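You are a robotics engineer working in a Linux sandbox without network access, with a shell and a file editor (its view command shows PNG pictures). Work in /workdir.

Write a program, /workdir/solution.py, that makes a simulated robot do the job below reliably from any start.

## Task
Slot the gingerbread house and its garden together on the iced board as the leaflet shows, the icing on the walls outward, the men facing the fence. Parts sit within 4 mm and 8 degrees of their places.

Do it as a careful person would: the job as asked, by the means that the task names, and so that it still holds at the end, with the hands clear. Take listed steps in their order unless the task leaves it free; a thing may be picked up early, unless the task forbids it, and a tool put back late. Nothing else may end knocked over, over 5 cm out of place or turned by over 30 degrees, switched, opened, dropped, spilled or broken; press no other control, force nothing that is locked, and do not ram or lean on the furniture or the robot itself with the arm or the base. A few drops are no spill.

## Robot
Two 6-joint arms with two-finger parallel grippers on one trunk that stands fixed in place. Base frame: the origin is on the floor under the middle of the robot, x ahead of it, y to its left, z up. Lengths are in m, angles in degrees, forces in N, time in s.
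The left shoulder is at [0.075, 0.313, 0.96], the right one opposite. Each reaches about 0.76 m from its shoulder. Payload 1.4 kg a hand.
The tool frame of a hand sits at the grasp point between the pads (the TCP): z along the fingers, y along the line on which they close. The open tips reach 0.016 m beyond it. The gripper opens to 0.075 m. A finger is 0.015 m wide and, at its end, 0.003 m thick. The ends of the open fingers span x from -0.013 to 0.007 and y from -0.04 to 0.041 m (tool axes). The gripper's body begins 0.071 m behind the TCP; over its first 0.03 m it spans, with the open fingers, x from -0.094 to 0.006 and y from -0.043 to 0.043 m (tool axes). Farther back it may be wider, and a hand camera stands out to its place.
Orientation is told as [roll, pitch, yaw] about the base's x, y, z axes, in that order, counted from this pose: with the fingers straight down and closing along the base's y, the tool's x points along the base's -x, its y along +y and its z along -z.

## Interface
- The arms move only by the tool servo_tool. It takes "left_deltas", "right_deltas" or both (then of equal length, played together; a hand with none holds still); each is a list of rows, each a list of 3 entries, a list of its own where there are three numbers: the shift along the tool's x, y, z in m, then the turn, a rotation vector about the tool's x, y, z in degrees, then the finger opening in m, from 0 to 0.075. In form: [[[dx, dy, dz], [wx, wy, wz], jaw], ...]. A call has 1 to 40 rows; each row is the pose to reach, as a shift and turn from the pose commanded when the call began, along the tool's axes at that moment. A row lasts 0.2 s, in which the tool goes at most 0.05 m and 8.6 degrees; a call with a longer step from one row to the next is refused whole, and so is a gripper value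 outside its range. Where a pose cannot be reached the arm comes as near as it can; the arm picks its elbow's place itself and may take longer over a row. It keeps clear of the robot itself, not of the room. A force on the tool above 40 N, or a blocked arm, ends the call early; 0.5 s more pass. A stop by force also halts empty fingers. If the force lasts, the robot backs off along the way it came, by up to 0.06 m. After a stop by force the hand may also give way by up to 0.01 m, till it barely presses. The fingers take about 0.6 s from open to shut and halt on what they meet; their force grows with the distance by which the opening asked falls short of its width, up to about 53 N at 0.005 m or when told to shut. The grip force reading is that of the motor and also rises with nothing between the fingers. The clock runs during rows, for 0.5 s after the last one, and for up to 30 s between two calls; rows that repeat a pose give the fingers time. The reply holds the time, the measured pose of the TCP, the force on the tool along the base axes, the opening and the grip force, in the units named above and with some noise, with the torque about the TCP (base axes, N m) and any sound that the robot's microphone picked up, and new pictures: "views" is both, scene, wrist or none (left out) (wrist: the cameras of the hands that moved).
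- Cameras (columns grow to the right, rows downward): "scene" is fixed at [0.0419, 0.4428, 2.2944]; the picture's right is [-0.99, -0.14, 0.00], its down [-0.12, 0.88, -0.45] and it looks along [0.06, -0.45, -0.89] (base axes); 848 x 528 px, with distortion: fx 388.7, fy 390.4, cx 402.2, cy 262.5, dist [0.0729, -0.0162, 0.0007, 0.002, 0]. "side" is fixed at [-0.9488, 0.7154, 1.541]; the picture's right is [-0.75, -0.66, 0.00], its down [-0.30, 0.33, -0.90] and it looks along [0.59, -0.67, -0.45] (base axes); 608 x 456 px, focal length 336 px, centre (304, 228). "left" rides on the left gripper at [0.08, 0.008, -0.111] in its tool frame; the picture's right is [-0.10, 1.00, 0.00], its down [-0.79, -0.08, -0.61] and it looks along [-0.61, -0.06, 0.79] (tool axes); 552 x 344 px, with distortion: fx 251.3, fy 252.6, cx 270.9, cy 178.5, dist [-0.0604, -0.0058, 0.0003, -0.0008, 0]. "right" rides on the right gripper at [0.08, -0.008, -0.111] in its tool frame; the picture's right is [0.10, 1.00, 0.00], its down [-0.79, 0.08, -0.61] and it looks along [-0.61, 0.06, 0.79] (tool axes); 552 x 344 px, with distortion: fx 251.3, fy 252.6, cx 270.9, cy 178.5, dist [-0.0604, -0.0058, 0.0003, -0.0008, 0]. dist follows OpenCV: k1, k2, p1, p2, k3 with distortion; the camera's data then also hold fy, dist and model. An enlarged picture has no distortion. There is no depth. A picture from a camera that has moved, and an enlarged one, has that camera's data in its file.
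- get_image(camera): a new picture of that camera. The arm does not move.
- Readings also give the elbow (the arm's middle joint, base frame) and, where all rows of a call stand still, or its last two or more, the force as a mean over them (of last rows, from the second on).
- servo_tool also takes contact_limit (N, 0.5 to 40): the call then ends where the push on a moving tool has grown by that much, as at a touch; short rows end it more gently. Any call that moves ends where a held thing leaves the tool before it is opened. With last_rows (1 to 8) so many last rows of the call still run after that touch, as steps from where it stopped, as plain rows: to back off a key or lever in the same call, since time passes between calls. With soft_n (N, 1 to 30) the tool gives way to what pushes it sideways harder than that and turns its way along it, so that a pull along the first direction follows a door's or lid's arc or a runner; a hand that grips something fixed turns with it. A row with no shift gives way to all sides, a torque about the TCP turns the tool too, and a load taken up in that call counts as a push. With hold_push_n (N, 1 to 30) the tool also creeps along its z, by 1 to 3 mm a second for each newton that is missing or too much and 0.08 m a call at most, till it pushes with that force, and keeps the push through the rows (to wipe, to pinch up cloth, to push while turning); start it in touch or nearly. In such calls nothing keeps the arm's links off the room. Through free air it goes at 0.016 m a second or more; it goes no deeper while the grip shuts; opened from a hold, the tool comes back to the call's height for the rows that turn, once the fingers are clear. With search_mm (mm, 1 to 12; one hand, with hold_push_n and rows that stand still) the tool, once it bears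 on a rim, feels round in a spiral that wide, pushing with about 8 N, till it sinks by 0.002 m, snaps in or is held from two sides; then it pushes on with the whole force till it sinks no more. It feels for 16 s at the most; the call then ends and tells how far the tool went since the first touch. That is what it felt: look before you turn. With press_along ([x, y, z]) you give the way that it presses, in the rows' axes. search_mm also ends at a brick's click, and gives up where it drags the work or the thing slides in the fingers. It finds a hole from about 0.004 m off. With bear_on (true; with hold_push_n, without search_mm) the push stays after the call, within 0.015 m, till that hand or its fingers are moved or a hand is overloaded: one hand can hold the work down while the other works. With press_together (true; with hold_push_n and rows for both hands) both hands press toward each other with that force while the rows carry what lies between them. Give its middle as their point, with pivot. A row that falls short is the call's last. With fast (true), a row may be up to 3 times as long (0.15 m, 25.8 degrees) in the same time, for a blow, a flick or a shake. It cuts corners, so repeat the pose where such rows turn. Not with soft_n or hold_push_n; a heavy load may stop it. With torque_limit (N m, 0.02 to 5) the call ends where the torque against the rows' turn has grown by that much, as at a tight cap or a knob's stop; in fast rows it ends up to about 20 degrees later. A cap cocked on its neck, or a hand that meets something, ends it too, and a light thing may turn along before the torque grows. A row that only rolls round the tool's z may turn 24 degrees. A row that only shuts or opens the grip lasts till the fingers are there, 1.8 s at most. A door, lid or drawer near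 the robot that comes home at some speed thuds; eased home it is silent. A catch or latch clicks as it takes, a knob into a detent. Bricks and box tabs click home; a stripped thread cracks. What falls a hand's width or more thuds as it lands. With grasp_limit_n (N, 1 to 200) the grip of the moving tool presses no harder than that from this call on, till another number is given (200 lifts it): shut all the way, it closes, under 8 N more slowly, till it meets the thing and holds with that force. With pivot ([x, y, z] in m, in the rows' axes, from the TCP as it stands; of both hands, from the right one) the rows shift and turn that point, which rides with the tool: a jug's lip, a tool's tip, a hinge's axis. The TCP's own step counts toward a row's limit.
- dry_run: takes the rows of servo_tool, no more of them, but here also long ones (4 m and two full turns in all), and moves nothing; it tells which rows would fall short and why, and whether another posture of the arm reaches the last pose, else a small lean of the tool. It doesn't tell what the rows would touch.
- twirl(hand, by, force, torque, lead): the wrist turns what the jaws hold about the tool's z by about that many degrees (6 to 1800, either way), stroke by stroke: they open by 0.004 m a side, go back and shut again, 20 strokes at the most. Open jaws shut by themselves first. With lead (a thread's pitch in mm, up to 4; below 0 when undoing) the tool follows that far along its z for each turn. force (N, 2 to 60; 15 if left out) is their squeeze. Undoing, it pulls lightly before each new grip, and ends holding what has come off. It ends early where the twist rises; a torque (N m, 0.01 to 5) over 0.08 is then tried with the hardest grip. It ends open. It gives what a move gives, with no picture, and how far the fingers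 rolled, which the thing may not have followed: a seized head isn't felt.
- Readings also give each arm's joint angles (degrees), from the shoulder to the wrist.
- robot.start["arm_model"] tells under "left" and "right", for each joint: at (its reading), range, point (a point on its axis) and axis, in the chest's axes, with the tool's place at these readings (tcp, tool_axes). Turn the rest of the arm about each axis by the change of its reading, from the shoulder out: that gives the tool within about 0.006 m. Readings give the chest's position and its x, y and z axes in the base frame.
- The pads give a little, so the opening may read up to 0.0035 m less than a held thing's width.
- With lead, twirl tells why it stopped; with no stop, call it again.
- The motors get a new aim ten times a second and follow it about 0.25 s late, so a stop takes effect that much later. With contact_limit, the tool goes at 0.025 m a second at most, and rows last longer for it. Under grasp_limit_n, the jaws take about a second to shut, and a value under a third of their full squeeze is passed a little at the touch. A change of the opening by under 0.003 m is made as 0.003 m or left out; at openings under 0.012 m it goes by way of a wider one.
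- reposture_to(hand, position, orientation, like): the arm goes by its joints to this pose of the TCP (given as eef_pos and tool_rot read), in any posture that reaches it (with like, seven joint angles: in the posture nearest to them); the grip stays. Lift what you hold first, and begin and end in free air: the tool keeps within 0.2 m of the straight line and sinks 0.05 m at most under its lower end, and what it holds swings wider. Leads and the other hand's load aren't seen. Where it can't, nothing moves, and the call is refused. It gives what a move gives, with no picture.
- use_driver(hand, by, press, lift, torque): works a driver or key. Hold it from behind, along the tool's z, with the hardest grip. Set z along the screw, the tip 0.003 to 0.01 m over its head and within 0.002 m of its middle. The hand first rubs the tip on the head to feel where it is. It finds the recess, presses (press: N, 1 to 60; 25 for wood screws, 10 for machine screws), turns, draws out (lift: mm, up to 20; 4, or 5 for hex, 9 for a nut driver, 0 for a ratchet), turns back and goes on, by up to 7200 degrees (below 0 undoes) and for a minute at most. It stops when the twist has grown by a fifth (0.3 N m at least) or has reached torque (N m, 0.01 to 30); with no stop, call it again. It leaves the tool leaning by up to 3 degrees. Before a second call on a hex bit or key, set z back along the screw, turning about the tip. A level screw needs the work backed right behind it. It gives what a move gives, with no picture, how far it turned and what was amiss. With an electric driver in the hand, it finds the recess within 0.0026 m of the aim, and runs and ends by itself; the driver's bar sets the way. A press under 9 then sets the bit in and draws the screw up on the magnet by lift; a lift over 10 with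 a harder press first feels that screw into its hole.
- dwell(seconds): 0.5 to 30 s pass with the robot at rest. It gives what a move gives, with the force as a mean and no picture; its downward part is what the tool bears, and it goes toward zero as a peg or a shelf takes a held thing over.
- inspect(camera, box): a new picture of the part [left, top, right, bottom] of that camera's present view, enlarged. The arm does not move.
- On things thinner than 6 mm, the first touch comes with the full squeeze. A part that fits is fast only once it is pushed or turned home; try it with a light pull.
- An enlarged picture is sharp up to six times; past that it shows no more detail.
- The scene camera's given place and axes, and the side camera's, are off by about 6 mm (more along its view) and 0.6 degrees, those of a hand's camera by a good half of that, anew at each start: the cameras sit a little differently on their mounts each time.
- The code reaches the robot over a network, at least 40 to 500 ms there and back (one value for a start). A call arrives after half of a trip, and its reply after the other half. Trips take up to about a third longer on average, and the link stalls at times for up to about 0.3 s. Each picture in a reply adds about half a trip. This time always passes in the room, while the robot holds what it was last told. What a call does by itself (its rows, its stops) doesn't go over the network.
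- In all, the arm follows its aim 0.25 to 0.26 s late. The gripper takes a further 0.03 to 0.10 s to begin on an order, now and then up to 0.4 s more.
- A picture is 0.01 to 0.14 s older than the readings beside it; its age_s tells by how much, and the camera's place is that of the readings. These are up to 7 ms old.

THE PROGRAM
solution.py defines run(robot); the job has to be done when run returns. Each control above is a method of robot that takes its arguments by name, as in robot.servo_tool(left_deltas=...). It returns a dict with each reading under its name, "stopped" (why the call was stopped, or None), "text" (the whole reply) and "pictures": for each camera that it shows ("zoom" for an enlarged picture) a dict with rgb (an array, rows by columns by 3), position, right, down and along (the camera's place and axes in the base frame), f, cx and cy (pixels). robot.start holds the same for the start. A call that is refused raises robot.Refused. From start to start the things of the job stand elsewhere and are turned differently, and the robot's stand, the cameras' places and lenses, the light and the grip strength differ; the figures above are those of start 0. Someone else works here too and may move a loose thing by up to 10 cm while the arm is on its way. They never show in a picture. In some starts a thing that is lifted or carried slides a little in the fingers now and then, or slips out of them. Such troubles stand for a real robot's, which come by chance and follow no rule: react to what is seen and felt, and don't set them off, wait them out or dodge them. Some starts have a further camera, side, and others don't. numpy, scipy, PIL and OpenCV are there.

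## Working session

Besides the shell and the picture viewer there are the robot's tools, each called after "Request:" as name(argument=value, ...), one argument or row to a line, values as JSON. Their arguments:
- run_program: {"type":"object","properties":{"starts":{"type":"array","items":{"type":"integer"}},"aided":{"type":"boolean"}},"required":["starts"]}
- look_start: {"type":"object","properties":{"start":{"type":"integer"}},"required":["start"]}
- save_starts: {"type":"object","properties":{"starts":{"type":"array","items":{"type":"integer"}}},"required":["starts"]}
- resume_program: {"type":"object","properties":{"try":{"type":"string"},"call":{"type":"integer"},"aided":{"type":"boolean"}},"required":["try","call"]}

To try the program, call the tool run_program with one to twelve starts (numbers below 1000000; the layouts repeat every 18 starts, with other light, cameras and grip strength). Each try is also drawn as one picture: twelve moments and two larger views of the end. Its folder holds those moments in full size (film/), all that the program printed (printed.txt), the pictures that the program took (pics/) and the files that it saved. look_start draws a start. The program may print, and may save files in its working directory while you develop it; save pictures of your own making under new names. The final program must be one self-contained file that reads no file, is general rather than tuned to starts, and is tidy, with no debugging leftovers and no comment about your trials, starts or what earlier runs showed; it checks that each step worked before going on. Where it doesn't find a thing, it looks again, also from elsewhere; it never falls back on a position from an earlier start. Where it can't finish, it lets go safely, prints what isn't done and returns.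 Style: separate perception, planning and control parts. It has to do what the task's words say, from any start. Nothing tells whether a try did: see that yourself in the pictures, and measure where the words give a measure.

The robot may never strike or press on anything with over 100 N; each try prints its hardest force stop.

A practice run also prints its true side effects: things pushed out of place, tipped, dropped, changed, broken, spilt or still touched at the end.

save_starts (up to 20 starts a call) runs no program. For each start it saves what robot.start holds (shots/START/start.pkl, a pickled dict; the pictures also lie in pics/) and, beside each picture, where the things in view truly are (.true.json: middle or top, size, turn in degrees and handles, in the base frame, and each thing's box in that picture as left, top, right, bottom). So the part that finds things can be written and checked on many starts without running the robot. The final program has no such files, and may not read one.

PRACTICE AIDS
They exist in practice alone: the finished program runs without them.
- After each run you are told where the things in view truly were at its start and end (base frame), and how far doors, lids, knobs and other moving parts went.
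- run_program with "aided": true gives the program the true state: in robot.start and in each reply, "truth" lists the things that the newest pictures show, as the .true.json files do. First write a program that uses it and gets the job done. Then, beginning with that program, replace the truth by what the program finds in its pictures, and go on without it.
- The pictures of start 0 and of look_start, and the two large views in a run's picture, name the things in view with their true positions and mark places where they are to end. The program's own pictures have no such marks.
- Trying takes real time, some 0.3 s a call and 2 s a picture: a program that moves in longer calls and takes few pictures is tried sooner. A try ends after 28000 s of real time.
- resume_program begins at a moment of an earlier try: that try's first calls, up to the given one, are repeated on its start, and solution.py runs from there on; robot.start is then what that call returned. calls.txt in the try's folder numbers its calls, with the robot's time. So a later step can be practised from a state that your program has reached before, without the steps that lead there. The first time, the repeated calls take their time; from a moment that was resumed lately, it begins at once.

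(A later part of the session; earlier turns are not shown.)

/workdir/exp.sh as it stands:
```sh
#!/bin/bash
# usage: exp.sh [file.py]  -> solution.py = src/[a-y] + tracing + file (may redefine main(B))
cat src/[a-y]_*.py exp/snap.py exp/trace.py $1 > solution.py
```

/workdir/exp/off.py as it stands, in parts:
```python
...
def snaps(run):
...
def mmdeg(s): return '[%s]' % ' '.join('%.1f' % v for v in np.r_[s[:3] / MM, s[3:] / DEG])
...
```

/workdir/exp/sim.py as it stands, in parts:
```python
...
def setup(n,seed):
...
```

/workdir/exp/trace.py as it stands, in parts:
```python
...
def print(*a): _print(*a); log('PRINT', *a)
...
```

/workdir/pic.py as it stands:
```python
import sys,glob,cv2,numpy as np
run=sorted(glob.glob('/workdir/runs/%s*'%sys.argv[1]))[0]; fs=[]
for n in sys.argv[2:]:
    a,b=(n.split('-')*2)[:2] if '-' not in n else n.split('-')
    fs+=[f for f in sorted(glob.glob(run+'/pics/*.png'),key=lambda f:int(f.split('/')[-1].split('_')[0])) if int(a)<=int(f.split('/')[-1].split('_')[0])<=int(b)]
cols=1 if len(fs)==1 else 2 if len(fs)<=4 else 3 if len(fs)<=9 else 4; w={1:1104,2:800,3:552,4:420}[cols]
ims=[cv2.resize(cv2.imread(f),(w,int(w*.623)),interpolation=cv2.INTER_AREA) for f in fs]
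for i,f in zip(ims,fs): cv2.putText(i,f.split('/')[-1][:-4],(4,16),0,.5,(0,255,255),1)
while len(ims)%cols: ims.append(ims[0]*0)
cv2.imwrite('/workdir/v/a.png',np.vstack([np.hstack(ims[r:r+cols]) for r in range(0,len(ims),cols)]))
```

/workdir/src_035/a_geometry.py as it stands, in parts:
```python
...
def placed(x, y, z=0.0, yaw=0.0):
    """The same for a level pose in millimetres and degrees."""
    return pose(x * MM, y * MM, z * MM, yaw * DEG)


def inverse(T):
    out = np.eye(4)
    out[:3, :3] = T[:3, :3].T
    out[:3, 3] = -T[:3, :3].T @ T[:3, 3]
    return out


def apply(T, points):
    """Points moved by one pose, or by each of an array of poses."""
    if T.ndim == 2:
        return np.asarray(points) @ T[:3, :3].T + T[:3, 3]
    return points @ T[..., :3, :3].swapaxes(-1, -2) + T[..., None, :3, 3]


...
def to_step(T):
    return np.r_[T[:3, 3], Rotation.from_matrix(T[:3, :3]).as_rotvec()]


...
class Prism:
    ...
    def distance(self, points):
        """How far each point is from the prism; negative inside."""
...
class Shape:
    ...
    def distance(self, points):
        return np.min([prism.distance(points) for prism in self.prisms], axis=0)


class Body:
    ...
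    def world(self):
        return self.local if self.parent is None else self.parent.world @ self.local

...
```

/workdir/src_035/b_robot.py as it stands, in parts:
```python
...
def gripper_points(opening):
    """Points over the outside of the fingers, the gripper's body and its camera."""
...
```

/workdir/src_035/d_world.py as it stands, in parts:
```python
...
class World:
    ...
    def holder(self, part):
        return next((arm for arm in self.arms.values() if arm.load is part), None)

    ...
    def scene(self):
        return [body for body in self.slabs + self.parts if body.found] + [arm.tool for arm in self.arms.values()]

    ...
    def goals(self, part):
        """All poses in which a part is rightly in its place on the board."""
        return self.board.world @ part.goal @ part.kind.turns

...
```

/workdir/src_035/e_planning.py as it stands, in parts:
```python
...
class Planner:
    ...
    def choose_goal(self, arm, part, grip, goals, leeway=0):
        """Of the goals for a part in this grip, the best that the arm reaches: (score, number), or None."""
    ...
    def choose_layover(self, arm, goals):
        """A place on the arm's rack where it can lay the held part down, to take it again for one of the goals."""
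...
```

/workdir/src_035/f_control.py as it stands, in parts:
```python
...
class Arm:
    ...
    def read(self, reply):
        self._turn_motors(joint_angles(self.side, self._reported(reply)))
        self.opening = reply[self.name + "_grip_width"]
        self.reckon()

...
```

View /workdir/v/a.png

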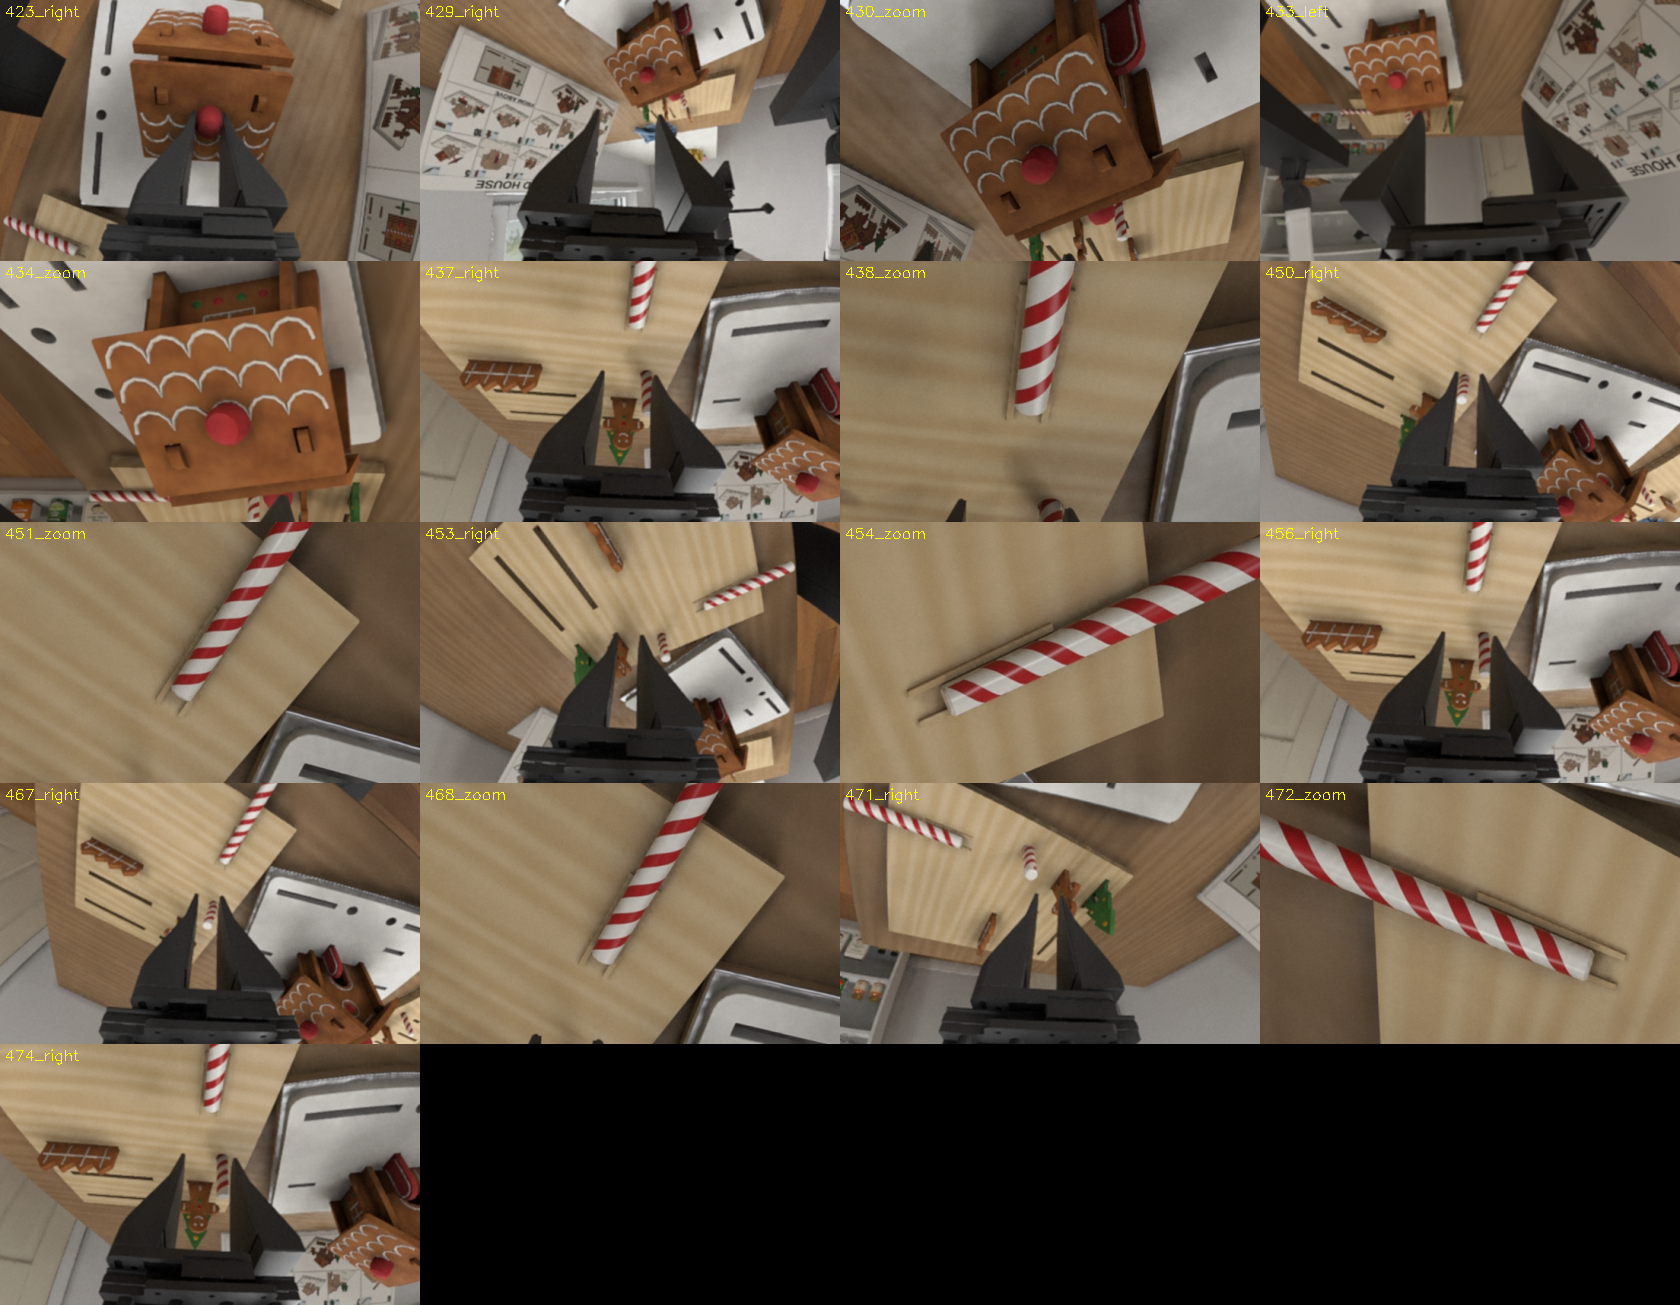

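```bash
cd /workdir && ./exp.sh && wc -l solution.py exp/trace.py exp/snap.py exp/off.py && cat exp/snap.py exp/off.py
```

```text
  2978 solution.py
   124 exp/trace.py
    14 exp/snap.py
    36 exp/off.py
  3152 total
# ---------- development snapshots ----------
def snap_objects(B):
    W = B.world; A = list(B.arms.values())
    return [W, W.estimator, *W.slabs, *W.parts, *A, *(x for a in A for x in (a.tool, a.camera, a.hold))]
SNAP_KEYS = 'front back unseen state covariance local parent found checked lost_at seat lay_at offsets residual play lag motors command jaw squeeze load way_out opening hand'.split()
def snap_take(B):
    O = snap_objects(B); ids = {id(o): i for i, o in enumerate(O)}
    enc = lambda v: ('ref', ids[id(v)]) if id(v) in ids else ('arr', v.tolist()) if isinstance(v, np.ndarray) else ('val', v if v is None or isinstance(v, (str, bool)) else float(v))
    return dict(o=[{k: enc(v) for k, v in vars(o).items() if k in SNAP_KEYS} for o in O], bal=[b.tolist() for b in B.eyes.balance.values()])
def snap_put(B, s):
    O = snap_objects(B)
    for o, d in zip(O, s['o']):
        for k, (t, v) in d.items(): k == 'fitted' or setattr(o, k, O[v] if t == 'ref' else np.array(v) if t == 'arr' else v)
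    for a, b in zip(B.arms.values(), s['bal']): B.eyes.balance[a] = np.array(b)
"offline perception harness: replays stored pictures with the world state at that moment"
import sys,os,time; sys.path.insert(0,'/workdir')
exec(open('/workdir/lib.py').read()); exec(open('/workdir/exp/snap.py').read())
class Fake:
    Refused=Exception
    def __init__(s,run): s.run=run; s.start=pickle.load(open('/workdir/shots/0/start.pkl','rb')); s.next={}
    def get_image(s,camera): return dict(pictures={camera:loadpic(s.next[camera])})
    def inspect(s,camera,box):
        d=loadpic(s.next[camera]); l,t,r,b=box; k=552/(r-l); f=d['f']*k; cx=(d['cx']-l)*k; cy=(d['cy']-t)*k
        K=np.array([[d['f'],0,d['cx']-.5],[0,d.get('fy',d['f']),d['cy']-.5],[0,0,1]]); K2=np.array([[f,0,cx-.5],[0,f,cy-.5],[0,0,1]])
        m=cv2.initUndistortRectifyMap(K,np.array(d['dist']),None,K2,(552,int((b-t)*k)),cv2.CV_32FC1)
        return dict(pictures=dict(zoom=dict(rgb=cv2.remap(d['rgb'],*m,cv2.INTER_CUBIC),f=f,cx=cx,cy=cy)))
def snaps(run):
    out=[]
    with open(run+'/snaps.pkl','rb') as f:
        while True:
            try: out.append(pickle.load(f))
            except EOFError: break
    files=sorted((f[:-4] for f in glob.glob(run+'/pics/*.png') if '/000_' not in f),key=lambda f:int(os.path.basename(f).split('_')[0]))
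    for s,f in zip([s for s in out if s['tag']=='pic'],files): s['file']=f
    return out
def mmdeg(s): return '[%s]' % ' '.join('%.1f' % v for v in np.r_[s[:3] / MM, s[3:] / DEG])
def setup(run,sn):
    R=Fake(run); B=Builder(R); snap_put(B,sn['s']); R.next[sn.get('cam')]=sn.get('file')
    return B,B.arms.get(sn.get('cam'))
def main_slab(B,arm):
    pic=B.eyes.latest[arm]; c=arm.camera.world; p=c[:3,3]+c[:3,2]*(B.world.table-c[2,3])/min(c[2,2],-.3)
    if arm.load is None: return min(B.world.slabs,key=lambda s:np.linalg.norm(apply(s.world,s.shape.box.mean(0))-(p+arm.tool.world[:3,3])/2))
    return min(B.world.slabs,key=lambda s:np.linalg.norm(apply(s.world,s.shape.box.mean(0))-arm.tool.world[:3,3]))
def view(B,arm,k=2,pic=None,bodies=None):
    pic=pic or B.eyes.latest[arm]; sc=B.world.scene(); cs=[Contour(pic,b,sc) for b in bodies or sc]
    for c in cs: c.match(3)
    return draw(pic,cs,k)
def crop(im,pic,pts,k=2,size=(400,400),pad=15):
    px=pic.project(pts); c=(px.min(0)+px.max(0))/2*k; r=(np.ptp(px,axis=0).max()/2+pad)*k
    return cv2.resize(cv2.getRectSubPix(np.ascontiguousarray(im),(int(2*r),int(2*r)),(float(c[0]),float(c[1]))),size,interpolation=cv2.INTER_CUBIC)
```

Request:
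run_program(
  starts=[340,326,318,316],
)

```text
start 340: the program ran to its end; ended at 1415 s after 831 calls; force stops 0; side effects: none; picture: runs/036_start340/film.png
truly, at the start (base frame, m): iced cake board middle [0.443, 0.089, 0.752], turned -87.0 degrees; door gable middle [0.514, 0.425, 0.807], turned -90.0 degrees; window gable middle [0.513, -0.262, 0.807], turned -89.0 degrees; gingerbread wall middle [0.454, 0.425, 0.781], turned -90.0 degrees; gingerbread wall middle [0.453, -0.263, 0.781], turned -89.0 degrees; gingerbread door middle [0.399, 0.355, 0.774], turned -90.0 degrees; short tree biscuit middle [0.514, 0.31, 0.779], turned -90.0 degrees; tall tree biscuit middle [0.511, -0.147, 0.788], turned -89.0 degrees; gingerbread man middle [0.454, 0.31, 0.784], turned -90.0 degrees; gingerbread man middle [0.451, -0.148, 0.784], turned -89.0 degrees; gingerbread fence middle [0.399, 0.44, 0.768], turned -90.0 degrees; gingerbread fence middle [0.398, -0.279, 0.768], turned -89.0 degrees; short peppermint stick middle [0.399, 0.29, 0.775], turned -90.0 degrees; short peppermint stick middle [0.396, -0.129, 0.775], turned -89.0 degrees; gingerbread roof middle [0.324, 0.425, 0.769], turned -90.0 degrees; gingerbread roof middle [0.273, -0.244, 0.769], turned 101.0 degrees
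truly, at the end (base frame, m): iced cake board middle [0.37, 0.042, 0.752], turned -73.0 degrees; door gable middle [0.374, 0.043, 0.814], turned -73.0 degrees; window gable middle [0.443, 0.065, 0.814], turned 107.0 degrees; gingerbread wall middle [0.398, 0.092, 0.8], turned -163.0 degrees; gingerbread wall middle [0.421, 0.016, 0.8], turned 17.0 degrees; gingerbread door middle [0.36, 0.02, 0.781], turned -163.0 degrees; short tree biscuit middle [0.372, 0.155, 0.786], turned -73.0 degrees; tall tree biscuit middle [0.371, 0.154, 0.807], turned -163.0 degrees; gingerbread man middle [0.307, 0.096, 0.791], turned -73.0 degrees; gingerbread man middle [0.422, -0.055, 0.791], turned -73.0 degrees; gingerbread fence middle [0.258, 0.1, 0.775], turned 107.0 degrees; gingerbread fence middle [0.309, -0.069, 0.775], turned -73.0 degrees; short peppermint stick middle [0.276, 0.042, 0.782], turned -147.0 degrees; short peppermint stick middle [0.292, -0.011, 0.783], turned -58.0 degrees; gingerbread roof middle [0.395, 0.095, 0.857], turned 107.0 degrees; gingerbread roof middle [0.421, 0.013, 0.857], turned -73.0 degrees
ridge stick: the fingers have met something
undone []
t 1415 calls 607 real 1865 cpu 181 fitted: 1111111111111111

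start 326: the program ran to its end; ended at 1481 s after 842 calls; force stops 0; side effects: none; picture: runs/036_start326/film.png
truly, at the start (base frame, m): iced cake board middle [0.404, 0.038, 0.752], turned -85.0 degrees; door gable middle [0.464, 0.375, 0.807], turned -90.0 degrees; window gable middle [0.444, -0.312, 0.807], turned -80.0 degrees; gingerbread wall middle [0.404, 0.375, 0.781], turned -90.0 degrees; gingerbread wall middle [0.385, -0.323, 0.781], turned -80.0 degrees; gingerbread door middle [0.349, 0.305, 0.774], turned -90.0 degrees; short tree biscuit middle [0.464, 0.26, 0.779], turned -90.0 degrees; tall tree biscuit middle [0.424, -0.199, 0.788], turned -80.0 degrees; gingerbread man middle [0.404, 0.26, 0.784], turned -90.0 degrees; gingerbread man middle [0.365, -0.209, 0.784], turned -80.0 degrees; gingerbread fence middle [0.349, 0.39, 0.768], turned -90.0 degrees; gingerbread fence middle [0.334, -0.347, 0.768], turned -80.0 degrees; short peppermint stick middle [0.349, 0.24, 0.775], turned -90.0 degrees; short peppermint stick middle [0.307, -0.199, 0.775], turned -80.0 degrees; gingerbread roof middle [0.268, 0.428, 0.769], turned 101.0 degrees; gingerbread roof middle [0.223, -0.345, 0.769], turned 11.0 degrees
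truly, at the end (base frame, m): iced cake board middle [0.367, 0.024, 0.752], turned -71.0 degrees; door gable middle [0.371, 0.026, 0.814], turned -71.0 degrees; window gable middle [0.439, 0.049, 0.814], turned 109.0 degrees; gingerbread wall middle [0.392, 0.077, 0.8], turned -161.0 degrees; gingerbread wall middle [0.418, 0.0, 0.8], turned 19.0 degrees; gingerbread door middle [0.356, 0.002, 0.781], turned -162.0 degrees; short tree biscuit middle [0.365, 0.137, 0.786], turned -71.0 degrees; tall tree biscuit middle [0.366, 0.136, 0.807], turned -161.0 degrees; gingerbread man middle [0.301, 0.076, 0.791], turned -71.0 degrees; gingerbread man middle [0.42, -0.071, 0.791], turned -71.0 degrees; gingerbread fence middle [0.252, 0.079, 0.775], turned -71.0 degrees; gingerbread fence middle [0.31, -0.088, 0.775], turned -71.0 degrees; short peppermint stick middle [0.272, 0.022, 0.782], turned -131.0 degrees; short peppermint stick middle [0.29, -0.031, 0.783], turned -56.0 degrees; gingerbread roof middle [0.391, 0.079, 0.857], turned 109.0 degrees; gingerbread roof middle [0.418, -0.004, 0.857], turned -71.0 degrees
ridge stick: it does not go in
ridge stick: it does not go in
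ridge stick: it does not go in
ridge stick: it does not go in
undone []
t 1481 calls 617 real 1989 cpu 173 fitted: 1111111111111111

start 318: the program ran to its end; ended at 1623 s after 825 calls; force stops 0; side effects: none; picture: runs/036_start318/film.png
truly, at the start (base frame, m): iced cake board middle [0.328, -0.015, 0.752], turned -178.0 degrees; door gable middle [0.464, 0.325, 0.807], turned -90.0 degrees; window gable middle [0.442, -0.391, 0.807], turned -104.0 degrees; gingerbread wall middle [0.404, 0.325, 0.781], turned -90.0 degrees; gingerbread wall middle [0.384, -0.377, 0.781], turned -104.0 degrees; gingerbread door middle [0.349, 0.255, 0.774], turned -90.0 degrees; short tree biscuit middle [0.464, 0.21, 0.779], turned -90.0 degrees; tall tree biscuit middle [0.47, -0.28, 0.788], turned -104.0 degrees; gingerbread man middle [0.404, 0.21, 0.784], turned -90.0 degrees; gingerbread man middle [0.412, -0.265, 0.784], turned -104.0 degrees; gingerbread fence middle [0.349, 0.34, 0.768], turned -90.0 degrees; gingerbread fence middle [0.327, -0.378, 0.768], turned -104.0 degrees; short peppermint stick middle [0.349, 0.19, 0.775], turned -90.0 degrees; short peppermint stick middle [0.363, -0.232, 0.775], turned -104.0 degrees; gingerbread roof middle [0.27, 0.382, 0.769], turned -162.0 degrees; gingerbread roof middle [0.225, -0.408, 0.769], turned 172.0 degrees
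truly, at the end (base frame, m): iced cake board middle [0.375, -0.022, 0.752], turned -71.0 degrees; door gable middle [0.38, -0.021, 0.814], turned -71.0 degrees; window gable middle [0.448, 0.003, 0.814], turned 109.0 degrees; gingerbread wall middle [0.401, 0.03, 0.8], turned -161.0 degrees; gingerbread wall middle [0.427, -0.046, 0.8], turned 19.0 degrees; gingerbread door middle [0.366, -0.045, 0.781], turned -161.0 degrees; short tree biscuit middle [0.373, 0.091, 0.786], turned -71.0 degrees; tall tree biscuit middle [0.373, 0.089, 0.807], turned -162.0 degrees; gingerbread man middle [0.311, 0.029, 0.791], turned -70.0 degrees; gingerbread man middle [0.429, -0.117, 0.791], turned -71.0 degrees; gingerbread fence middle [0.261, 0.031, 0.775], turned -70.0 degrees; gingerbread fence middle [0.32, -0.134, 0.775], turned -71.0 degrees; short peppermint stick middle [0.281, -0.026, 0.782], turned -129.0 degrees; short peppermint stick middle [0.3, -0.079, 0.783], turned -71.0 degrees; gingerbread roof middle [0.399, 0.032, 0.857], turned 109.0 degrees; gingerbread roof middle [0.428, -0.05, 0.857], turned -71.0 degrees
right roof: the right arm stopped (stopped in row 8 (right hand): the held thing left the tool; the commanded pose is now the measured one)
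undone []
t 1623 calls 632 real 2239 cpu 158 fitted: 1111111111111111

start 316: the program ran to its end; ended at 1588 s after 923 calls; force stops 0; side effects: none; picture: runs/036_start316/film.png
truly, at the start (base frame, m): iced cake board middle [0.332, 0.061, 0.752], turned 180.0 degrees; door gable middle [0.464, 0.375, 0.807], turned -90.0 degrees; window gable middle [0.467, -0.3, 0.807], turned -87.0 degrees; gingerbread wall middle [0.404, 0.375, 0.781], turned -90.0 degrees; gingerbread wall middle [0.407, -0.303, 0.781], turned -87.0 degrees; gingerbread door middle [0.349, 0.305, 0.774], turned -90.0 degrees; short tree biscuit middle [0.464, 0.26, 0.779], turned -90.0 degrees; tall tree biscuit middle [0.461, -0.185, 0.788], turned -87.0 degrees; gingerbread man middle [0.404, 0.26, 0.784], turned -90.0 degrees; gingerbread man middle [0.401, -0.188, 0.784], turned -87.0 degrees; gingerbread fence middle [0.349, 0.39, 0.768], turned -90.0 degrees; gingerbread fence middle [0.353, -0.321, 0.768], turned -87.0 degrees; short peppermint stick middle [0.349, 0.24, 0.775], turned -90.0 degrees; short peppermint stick middle [0.345, -0.171, 0.775], turned -87.0 degrees; gingerbread roof middle [0.274, 0.375, 0.769], turned -90.0 degrees; gingerbread roof middle [0.225, -0.294, 0.769], turned 88.0 degrees
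truly, at the end (base frame, m): iced cake board middle [0.373, 0.008, 0.752], turned -72.0 degrees; door gable middle [0.377, 0.009, 0.814], turned -72.0 degrees; window gable middle [0.445, 0.031, 0.814], turned 109.0 degrees; gingerbread wall middle [0.398, 0.059, 0.8], turned -162.0 degrees; gingerbread wall middle [0.424, -0.019, 0.8], turned 18.0 degrees; gingerbread door middle [0.363, -0.015, 0.781], turned -162.0 degrees; short tree biscuit middle [0.373, 0.121, 0.786], turned -72.0 degrees; tall tree biscuit middle [0.374, 0.12, 0.807], turned -163.0 degrees; gingerbread man middle [0.309, 0.061, 0.791], turned -72.0 degrees; gingerbread man middle [0.423, -0.089, 0.791], turned -72.0 degrees; gingerbread fence middle [0.26, 0.064, 0.775], turned -72.0 degrees; gingerbread fence middle [0.316, -0.104, 0.775], turned -72.0 degrees; short peppermint stick middle [0.279, 0.007, 0.782], turned -132.0 degrees; short peppermint stick middle [0.297, -0.047, 0.782], turned -57.0 degrees; gingerbread roof middle [0.399, 0.061, 0.857], turned 108.0 degrees; gingerbread roof middle [0.425, -0.021, 0.857], turned -72.0 degrees
right man: it does not go in
undone []
t 1588 calls 677 real 2060 cpu 153 fitted: 1111111111111111
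```

```bash
cd /workdir; grep -i -E 'ridge' runs/036_start340/log.txt | cut -c1-190 | head -40; echo; grep -i -E 'ridge' runs/036_start326/log.txt | grep -v -E 'align|> ' | cut -c1-190 | head -40
```

```text
   99  > find ridge stick
  104    refit_loose right ridge stick True 0.85,0.86,0.82,0.81,0.14,0.93,0.94,0.95 mid [273.7 -65.9 748.8] yaw 109 up [  0.  -0. 100.] #11 
  104   find_loose right ridge stick True  0.274 -0.066 109.3 z0.749 #12 (2.5s)
  111   refit_loose right ridge stick True 0.91 mid [271.6 -57.5 760.4] yaw 112 up [-12.5   0.4  99.2] #13 
  111  find ridge stick done (4.1s)
  111   > carry ridge stick right rack
  111    > grasp ridge stick
  111     > grasp ridge stick
  118      refit_loose right ridge stick True 0.91 mid [269.  -54.6 749. ] yaw 111 up [  0.   0. 100.] #14 
  122   PRINT ridge stick: the fingers have met something
  123   > carry ridge stick right rack
  123    > find ridge stick
  128      refit_loose right ridge stick True 0.87,0.88,0.82,0.74,0.23,0.94,0.92,0.87 mid [268.6 -53.7 748.7] yaw 112 up [  0.   0. 100.] #15 (0.6s)
  128     find_loose right ridge stick True  0.269 -0.054 111.6 z0.749 #16 (2.6s)
  137     refit_loose right ridge stick True 0.87 mid [269.  -54.9 756.6] yaw 112 up [-14.8  -6.7  98.7] #17 
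  137    find ridge stick done (4.1s)
  137    > grasp ridge stick
  137     > grasp ridge stick
  143      refit_loose right ridge stick True 0.89 mid [268.7 -55.8 760.2] yaw 111 up [-18.9  -5.4  98. ] #18 
  166     align right left ridge stick board True 0.89 hold [-1.7 -0.0 1.9 -0.0 -0.9 0.1]  #19 #20 
  175     align right ridge stick right rack True 0.70 hold [-1.7 -0.0 1.9 -0.1 -0.9 0.1]  #21  
  185   carry ridge stick right rack done (7.5s)
  776  > advance ridge stick
  776   > carry ridge stick board
  776    > grasp ridge stick
  776     > grasp ridge stick
  784      refit_loose right ridge stick True 0.99 mid [ 304.9 -182.8  763.5] yaw 1 up [ -0.  -0. 100.] #70 
  804     align right left ridge stick board True 0.80 hold [-0.2 0.2 1.1 -0.1 0.1 0.2] [1.1 0.9 -0.4 0.1 -0.4 0.0] [0.7 -0.0 0.9 -0.2 -0.3 -0.0] #72 #73 (2.7s)
  819   carry ridge stick board done (4.1s)
  819   examine left ridge stick 0.82 [1.1 0.0 -0.3 -0.0 0.4 -0.4] sits #76 
  819  advance ridge stick checked (5.4s)
 1356   examine left ridge stick 0.90 [-0.5 0.7 0.6 0.0 -0.0 -0.1] sits #120 

   92    refit_loose right ridge stick False 0.07,0.07,0.07,0.07,0.07,0.07,0.07,0.07,0.07,0.07 mid [0. 0. 0.] yaw 0 up [  0.   0. 100.] #12 
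   92   find_loose right ridge stick False  0.000 0.000 0.0 z0.000 #13 (4.1s)
  100    refit_loose right ridge stick True 0.72,0.47,0.61,0.28,0.14,0.67,0.38,0.55,0.56,0.26,0.86,0.92,0.88 mid [212.  -63.9 750.7] yaw -130 up [  0.  -0. 100.] #14 (0.6s)
  100   find_loose right ridge stick True  0.212 -0.064 -129.6 z0.751 #15 (4.5s)
  113   refit_loose right ridge stick True 0.87 mid [212.6 -66.  750.7] yaw -129 up [ -0.   0. 100.] #16 
  113  find ridge stick done (10.8s)
  119      refit_loose right ridge stick True 0.96 mid [212.6 -64.2 750.4] yaw -130 up [  0.  -0. 100.] #17 
  155   PRINT ridge stick: it does not go in
  178   PRINT ridge stick: it does not go in
  203   PRINT ridge stick: it does not go in
  228   PRINT ridge stick: it does not go in
  846     refit_loose right ridge stick True 0.80,0.78,0.57,0.72,0.14,0.80,0.87,0.69,0.73,0.11,0.85,0.93,0.89 mid [ 318.1 -259.   765.3] yaw 54 up [ -0.   0. 100.] #77 (0.6s)
  846    find_loose right ridge stick True  0.318 -0.259 54.4 z0.765 #78 (4.6s)
  854    refit_loose right ridge stick True 0.94 mid [ 320.  -257.5  765.3] yaw 55 up [ -0.  -0. 100.] #79 
  854   find ridge stick done (6.1s)
  859      refit_loose right ridge stick True 0.94 mid [ 320.7 -256.4  765.4] yaw 54 up [ -0.1   0.  100. ] #80 
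  895   carry ridge stick board done (4.0s)
  895   examine left ridge stick 0.92 [0.2 0.1 -0.5 -0.0 0.2 0.2] sits #85 
  895  advance ridge stick checked (11.1s)
 1435   examine left ridge stick 0.90 [-0.4 2.0 1.7 -0.0 -0.8 0.4] sits #130 
```

```bash
cd /workdir && ls runs/035_start340/pics | grep png | sort -n | head -40 | tr '\n' ' '; echo; ls runs/035_start326/pics | grep png | sort -n | head -70 | tr '\n' ' '; cat runs/035_start340/pics/437_right.json | head -c 900; grep -n "def loadpic" -A12 lib.py exp/*.py | head -30
```

```text
000_left.png 000_right.png 000_scene.png 000_side.png 006_left.png 009_left.png 014_right.png 016_right.png 020_left.png 021_zoom.png 023_zoom.png 024_zoom.png 028_right.png 029_zoom.png 032_right.png 033_zoom.png 035_right.png 036_zoom.png 038_zoom.png 039_zoom.png 041_right.png 042_zoom.png 046_right.png 047_zoom.png 063_left.png 064_right.png 065_zoom.png 069_right.png 082_right.png 101_right.png 105_left.png 133_left.png 135_left.png 150_right.png 151_left.png 152_zoom.png 156_left.png 165_right.png 166_left.png 167_zoom.png 
000_left.png 000_right.png 000_scene.png 000_side.png 007_left.png 009_left.png 012_left.png 017_right.png 019_right.png 024_left.png 025_zoom.png 028_left.png 029_zoom.png 033_right.png 034_zoom.png 037_right.png 038_zoom.png 041_right.png 042_zoom.png 043_zoom.png 044_zoom.png 047_right.png 048_zoom.png 052_right.png 053_zoom.png 069_left.png 070_right.png 071_zoom.png 075_right.png 088_left.png 089_right.png 090_zoom.png 094_right.png 104_left.png 105_right.png 106_zoom.png 110_right.png 121_left.png 122_right.png 123_zoom.png 127_right.png 144_left.png 165_left.png 167_left.png 181_right.png 182_left.png 183_zoom.png 187_left.png 200_left.png 201_zoom.png 205_right.png 219_left.png 220_right.png 221_zoom.png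 224_right.png 234_left.png 235_right.png 236_zoom.png 250_left.png 251_zoom.png 254_left.png 269_right.png 270_left.png 271_zoom.png 299_right.png 300_zoom.png 301_zoom.png 302_zoom.png 306_right.png 307_zoom.png {"position": [0.2283, -0.1905, 0.8868], "right": [-0.0809, 0.9965, -0.0245], "down": [0.5272, 0.0636, 0.8474], "along": [0.8459, 0.0556, -0.5305], "f": 251.3, "cx": 270.9, "cy": 178.5, "fy": 252.6, "dist": [-0.0604, -0.0058, 0.0003, -0.0008, 0], "model": "radial", "age_s": 0.038}lib.py:4:def loadpic(base):
lib.py-5-    p=json.load(open(base+'.json')); p['rgb']=cv2.imread(base+'.png')[:,:,::-1].copy(); return p
lib.py-6-def mk(base):
lib.py-7-    d=loadpic(base); return Picture(d,Body('cam',None,Picture.reported_pose(d)))
lib.py-8-def draw(pic,contours,k=2):
lib.py-9-    im=cv2.resize(np.clip(pic.rgb,0,255).astype('u1'),None,fx=k,fy=k,interpolation=cv2.INTER_CUBIC)
lib.py-10-    im[cv2.resize(pic.blocked,None,fx=k,fy=k,interpolation=0)>0,2]=110
lib.py-11-    for c in contours:
lib.py-12-        if c.picture is not pic or not len(c.points): continue
lib.py-13-        for p,m,s,cr in zip(c.pixels(),c.misfit(),c.strength,c.crease):
lib.py-14-            col=((0,200,255) if cr else (0,255,0)) if s>0.1 and abs(m)<1.2 else (255,0,255)
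lib.py-15-            cv2.circle(im,(int((p[0]*k-.5)*16),int((p[1]*k-.5)*16)),16,col,-1,cv2.LINE_AA,4)
lib.py-16-    return im
```

```bash
cd /workdir && python pic.py 035_start340 35-82
```

```text
(no output)
```

View /workdir/v/a.png

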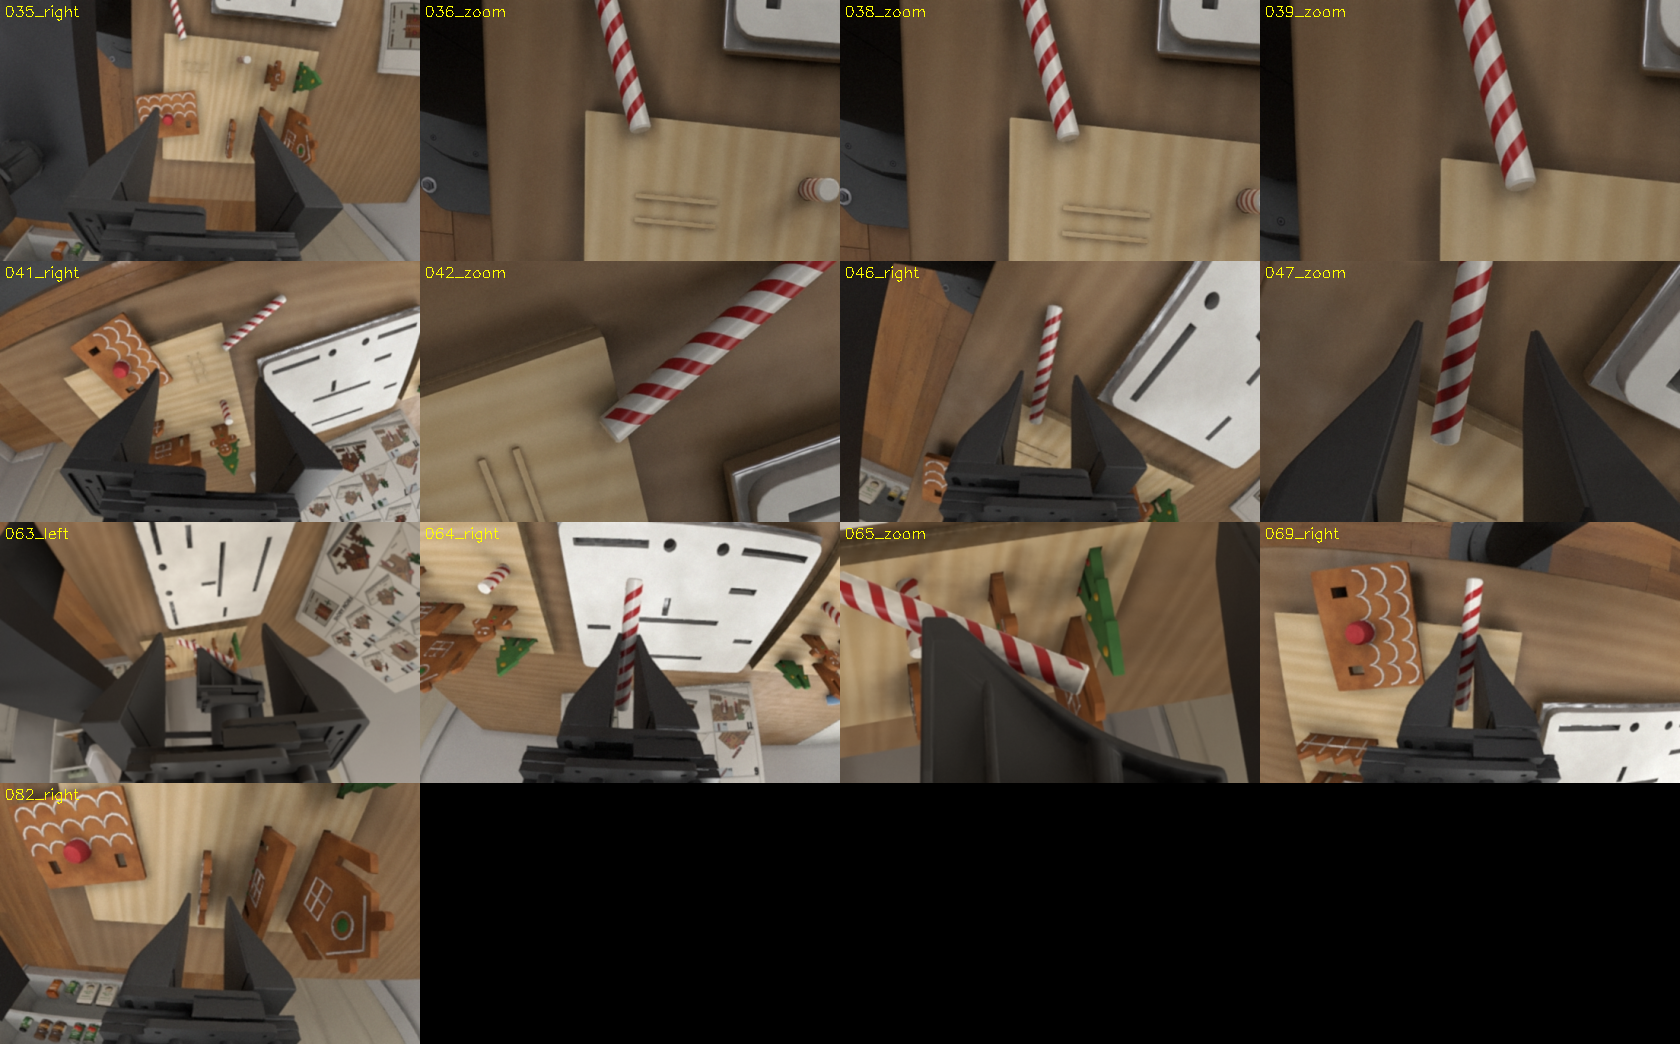

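```bash
cd /workdir && ls runs/035_start326/pics | grep png | sort -n | awk -F_ '$1>440' | tr '\n' ' ' | sed 's/.png//g' | cut -c1-1500; python pic.py 035_start326 75 127 144 165 167 181 187 205 224
```

```text
443_right 444_left 445_zoom 448_left 457_left 463_left 464_zoom 467_right 468_zoom 483_left 484_right 485_zoom 488_right 496_right 501_right 502_zoom 505_left 506_zoom 510_right 511_zoom 512_zoom 513_zoom 515_right 516_zoom 518_right 536_right 537_zoom 538_zoom 539_zoom 541_right 542_zoom 544_right 545_zoom 546_zoom 547_zoom 549_right 550_zoom 553_right 571_right 572_zoom 574_zoom 575_zoom 577_right 578_zoom 579_zoom 580_zoom 582_right 585_right 586_zoom 587_zoom 588_zoom 590_right 592_right 596_left 598_left 602_right 604_right 606_right 608_right 609_zoom 612_right 613_zoom 615_right 632_right 633_zoom 634_zoom 635_zoom 637_right 638_zoom 641_right 642_zoom 643_zoom 644_zoom 646_right 647_zoom 649_right 650_zoom 651_zoom 653_right 654_zoom 656_right 657_zoom 659_right 660_zoom 662_right 663_zoom 664_zoom 665_zoom 667_right 668_zoom 
```

View /workdir/v/a.png

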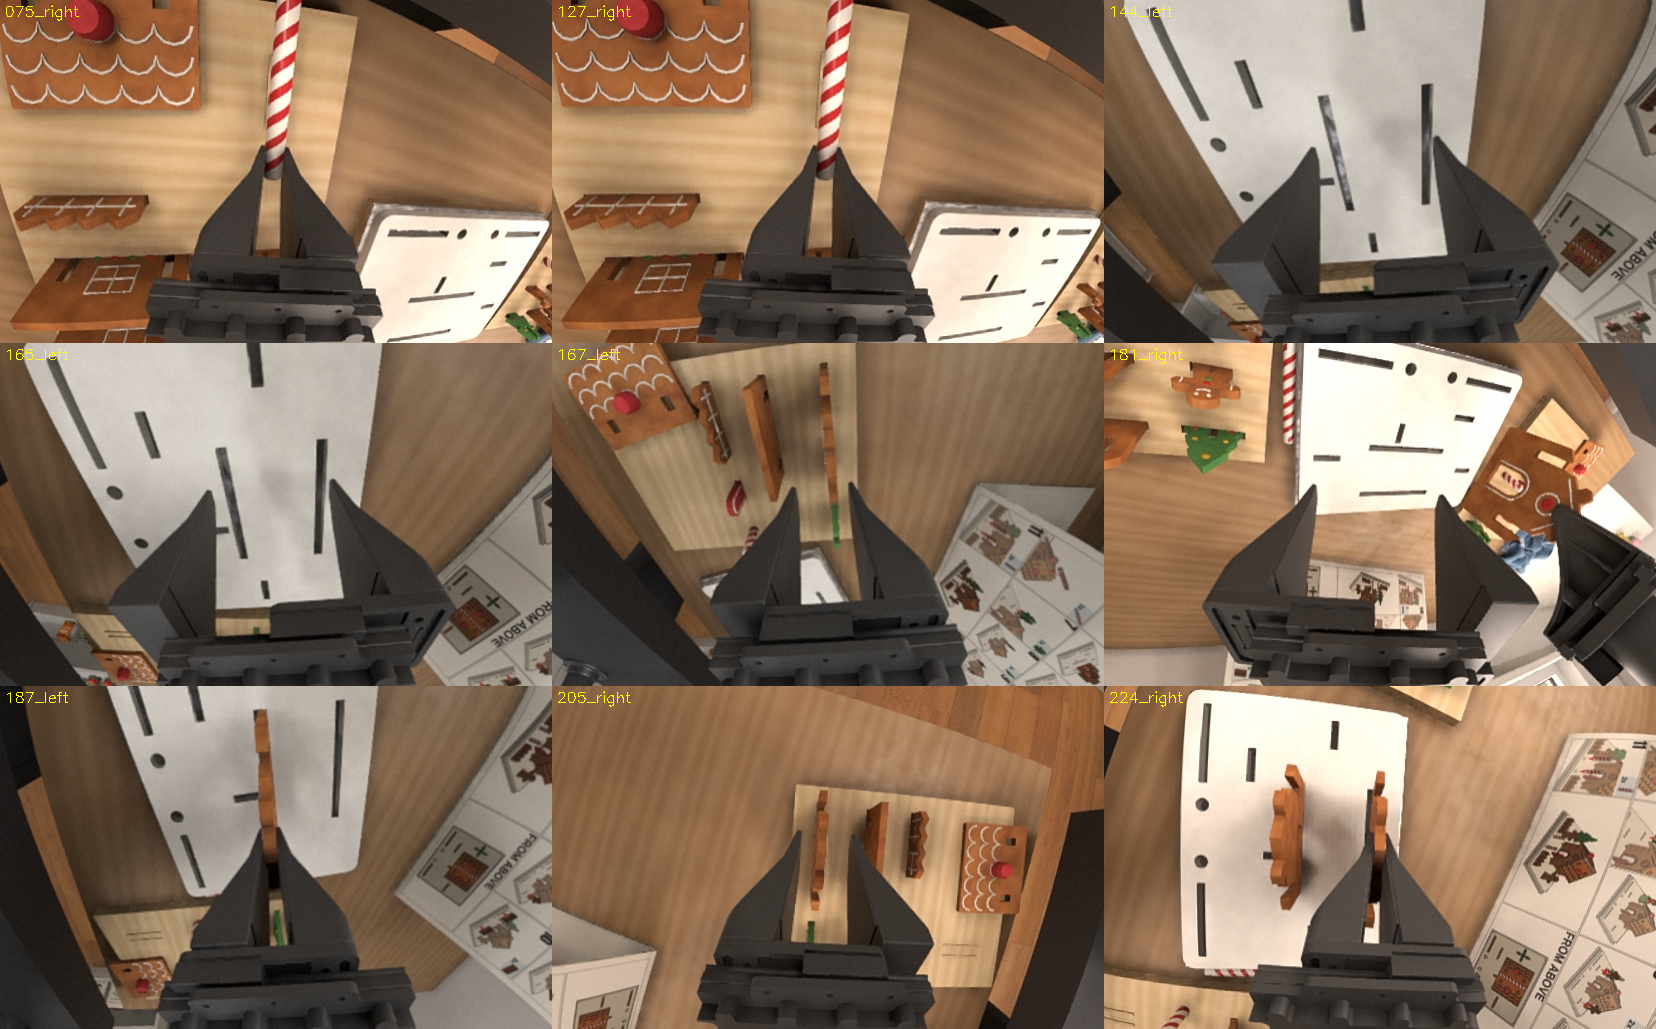

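```bash
cd /workdir && head -3 lib.py; cat exp/sim.py | head -60; cat > /tmp/t1.py <<'E'
exec(open('/workdir/exp/off.py').read())
run='/workdir/runs/036_start326'
S=snaps(run)
for sn in S:
    B,arm=setup(run,sn); W=B.world; st=W.parts[7]
    if W.holder(st) and sn['tag']=='pic': last=sn; break
a=W.holder(st); P=B.planner; rack=W.racks['right']
print(sn.get('file'),mmdeg(to_step(inverse(a.held))))
places=st.home@st.kind.turns
for lee in (0,1,2): print(lee,P.choose_goal(a,st,inverse(a.held),rack.world@places,lee))
g=P.choose_goal(a,st,inverse(a.held),rack.world@places,2)
T=rack.world@places[g[1]]@inverse(a.held)
for op in (0.012,0.021):
  pts=apply(T,gripper_points(op))
  for b in [*W.scene(),W.cradle]:
    if b not in (st,*P.hands):
        d=b.shape.distance(apply(inverse(b.world),pts)).min()
        if d<0.012: print(op,b.name,round(d*1e3,1))
for s in (-10,-20,-30,-40):
    pl=placed(0,s)@places
    print(s,[P.choose_goal(a,st,inverse(a.held),rack.world@pl,lee) for lee in (0,1)])
t=time.time()
try: print(mmdeg(to_step(P.choose_layover(a,rack.world@places))))
except Setback as e: print(e)
print(time.time()-t)
try: print(mmdeg(to_step(P.choose_layover(a,W.goals(st)))))
except Setback as e: print(e)
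E
OMP_NUM_THREADS=1 timeout 300 python -u /tmp/t1.py
```

```text
import glob,json,pickle
for _f in sorted(glob.glob('/workdir/src/[a-y]_*.py')): exec(compile(open(_f).read(),_f,'exec'))
np.set_printoptions(precision=4,suppress=True,linewidth=170)
"offline planning harness: perfect perception, exact motion"
import sys,os; sys.path.insert(0,'/workdir'); os.chdir('/workdir')
from lib import *
import time
np.set_printoptions(precision=1,suppress=True,linewidth=200)
def layout(n):
    T={}
    for f in glob.glob(f'shots/{n}/pics/*.true.json'):
        d=json.load(open(f)); d=d if isinstance(d,list) else d.get('things',d)
        for t in d: T[(t['name'],tuple(t['centre']))]=t
    return lambda nm:[t for (k,_),t in sorted(T.items(),key=lambda kv:-kv[0][1][1]) if k==nm]
V=int(os.environ.get('V',0)); S={}
def note(k,v,f=min): S['cur'][k]=f(S['cur'].get(k,v),v)
def follow(self,path,free=False):
    P=S['B'].planner; pts=P.hand_points(self); T=tool_pose(self.side,np.array(path))
    skip=[self.tool,self.load]+([] if S['travel'] else S['B'].world.slabs+[p for p in S['B'].world.parts if p is S.get('part') or self.load is not None])
    r=P.room(apply(T,pts),skip).min()*1e3
    if S['travel']: note('room',r)
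    note('marg',joint_margin(np.array(path)-self.offsets).min()); S['rows']+=len(path)+3
    self.motors=path[-1]-self.offsets; self.opening=self.jaw if self.jaw else self.opening; self.reckon(); return np.zeros(6)
Arm.follow=follow
def set_jaw(self,o,s=0): self.jaw=min(o,WIDE_OPEN); self.opening=self.jaw
Arm.set_jaw=set_jaw
def shut(self,w,s=0): self.jaw=0; self.opening=w
Arm.shut=shut
_line=Arm.line
def line(self,*g,**k):
    r=_line(self,*g,**k); note('miss',np.linalg.norm(gap(g[-1],self.tool.world)[:3])*1e3,max); return r
Arm.line=line
def work_home(self): self.arm.line(self.tool(0)); return True
Seating.work_home=work_home
_move=Builder.move
def move(self,arm,j):
    arm.back_out(); S['travel']=True
    try: _move(self,arm,j)
    finally: S['travel']=False
Builder.move=move
for nm in('locate','align','track','refit_held','confirm'): setattr(Eyes,nm,lambda *a,**k:True)
Eyes.picture=lambda s,arm:s.latest[arm]
Arm.rest=Eyes.examine=Eyes.refit_seated=Eyes.refit_loose=lambda *a,**k:True
_g=Builder.grasp
def grasp(self,part,r,*a):
    S['part']=part
    if r:
        k=part.kind; c=S['cur']; c['score']=r.score; c['lean']=np.arccos(min(1,-r.pose[:3,2]@r.pinch.way))/DEG; c['open']=r.opening/MM
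        if r.arm.name!=part.hand or r.pinch is not k.pinch: c.setdefault('h',[]).append(r.arm.name[0]+':'+pname(k,r.pinch))
    return _g(self,part,r,*a)
Builder.grasp=grasp
def pname(k,p): return 'std' if p is k.pinch else ('edge%d' if p.dip else 'face%d')%k.pinches.index(p)
_cm=Planner.choose_meeting
def cm(self,g,goals):
    t0=time.process_time(); T,r=_cm(self,g,goals); t=r.arm
    S['cur'].setdefault('h',[]).append('>%s:%s m%.0f/%.0f e%.0f %.0fs'%(t.name[0],pname(g.load.kind,r.pinch),g.margin(g.solve(T@inverse(g.held))),t.margin(t.solve(T@r.pose)),1e3*self._between_hands(inverse(g.held),g.pinch,r.pose,r.pinch),time.process_time()-t0)); return T,r
Planner.choose_meeting=cm
_wd=Planner.widest
_lg=Builder.let_go
def lg(self,st):
    _lg(self,st); S['cur']['rel']=st.arm.jaw/MM
Builder.let_go=lg
_ch=Planner.choose_handle
/workdir/runs/036_start326/pics/073_left [-38.2 0.0 12.3 178.3 -0.0 24.4]
0 None
1 (np.float64(-6.765345882408297), np.int64(5))
2 (np.float64(-5.781739325031247), np.int64(5))
0.012 right rack 0.5
0.012 right man -1.4
0.012 right post -3.4
0.012 cradle -0.3
0.021 right rack 0.5
0.021 right man -1.4
0.021 right post -4.0
0.021 cradle -0.0
-10 [None, None]
-20 [None, None]
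-30 [None, None]
-40 [None, None]
[20.0 -90.0 6.0 0.0 0.0 180.0]
23.91581392288208
[20.0 -90.0 6.0 0.0 0.0 0.0]
```

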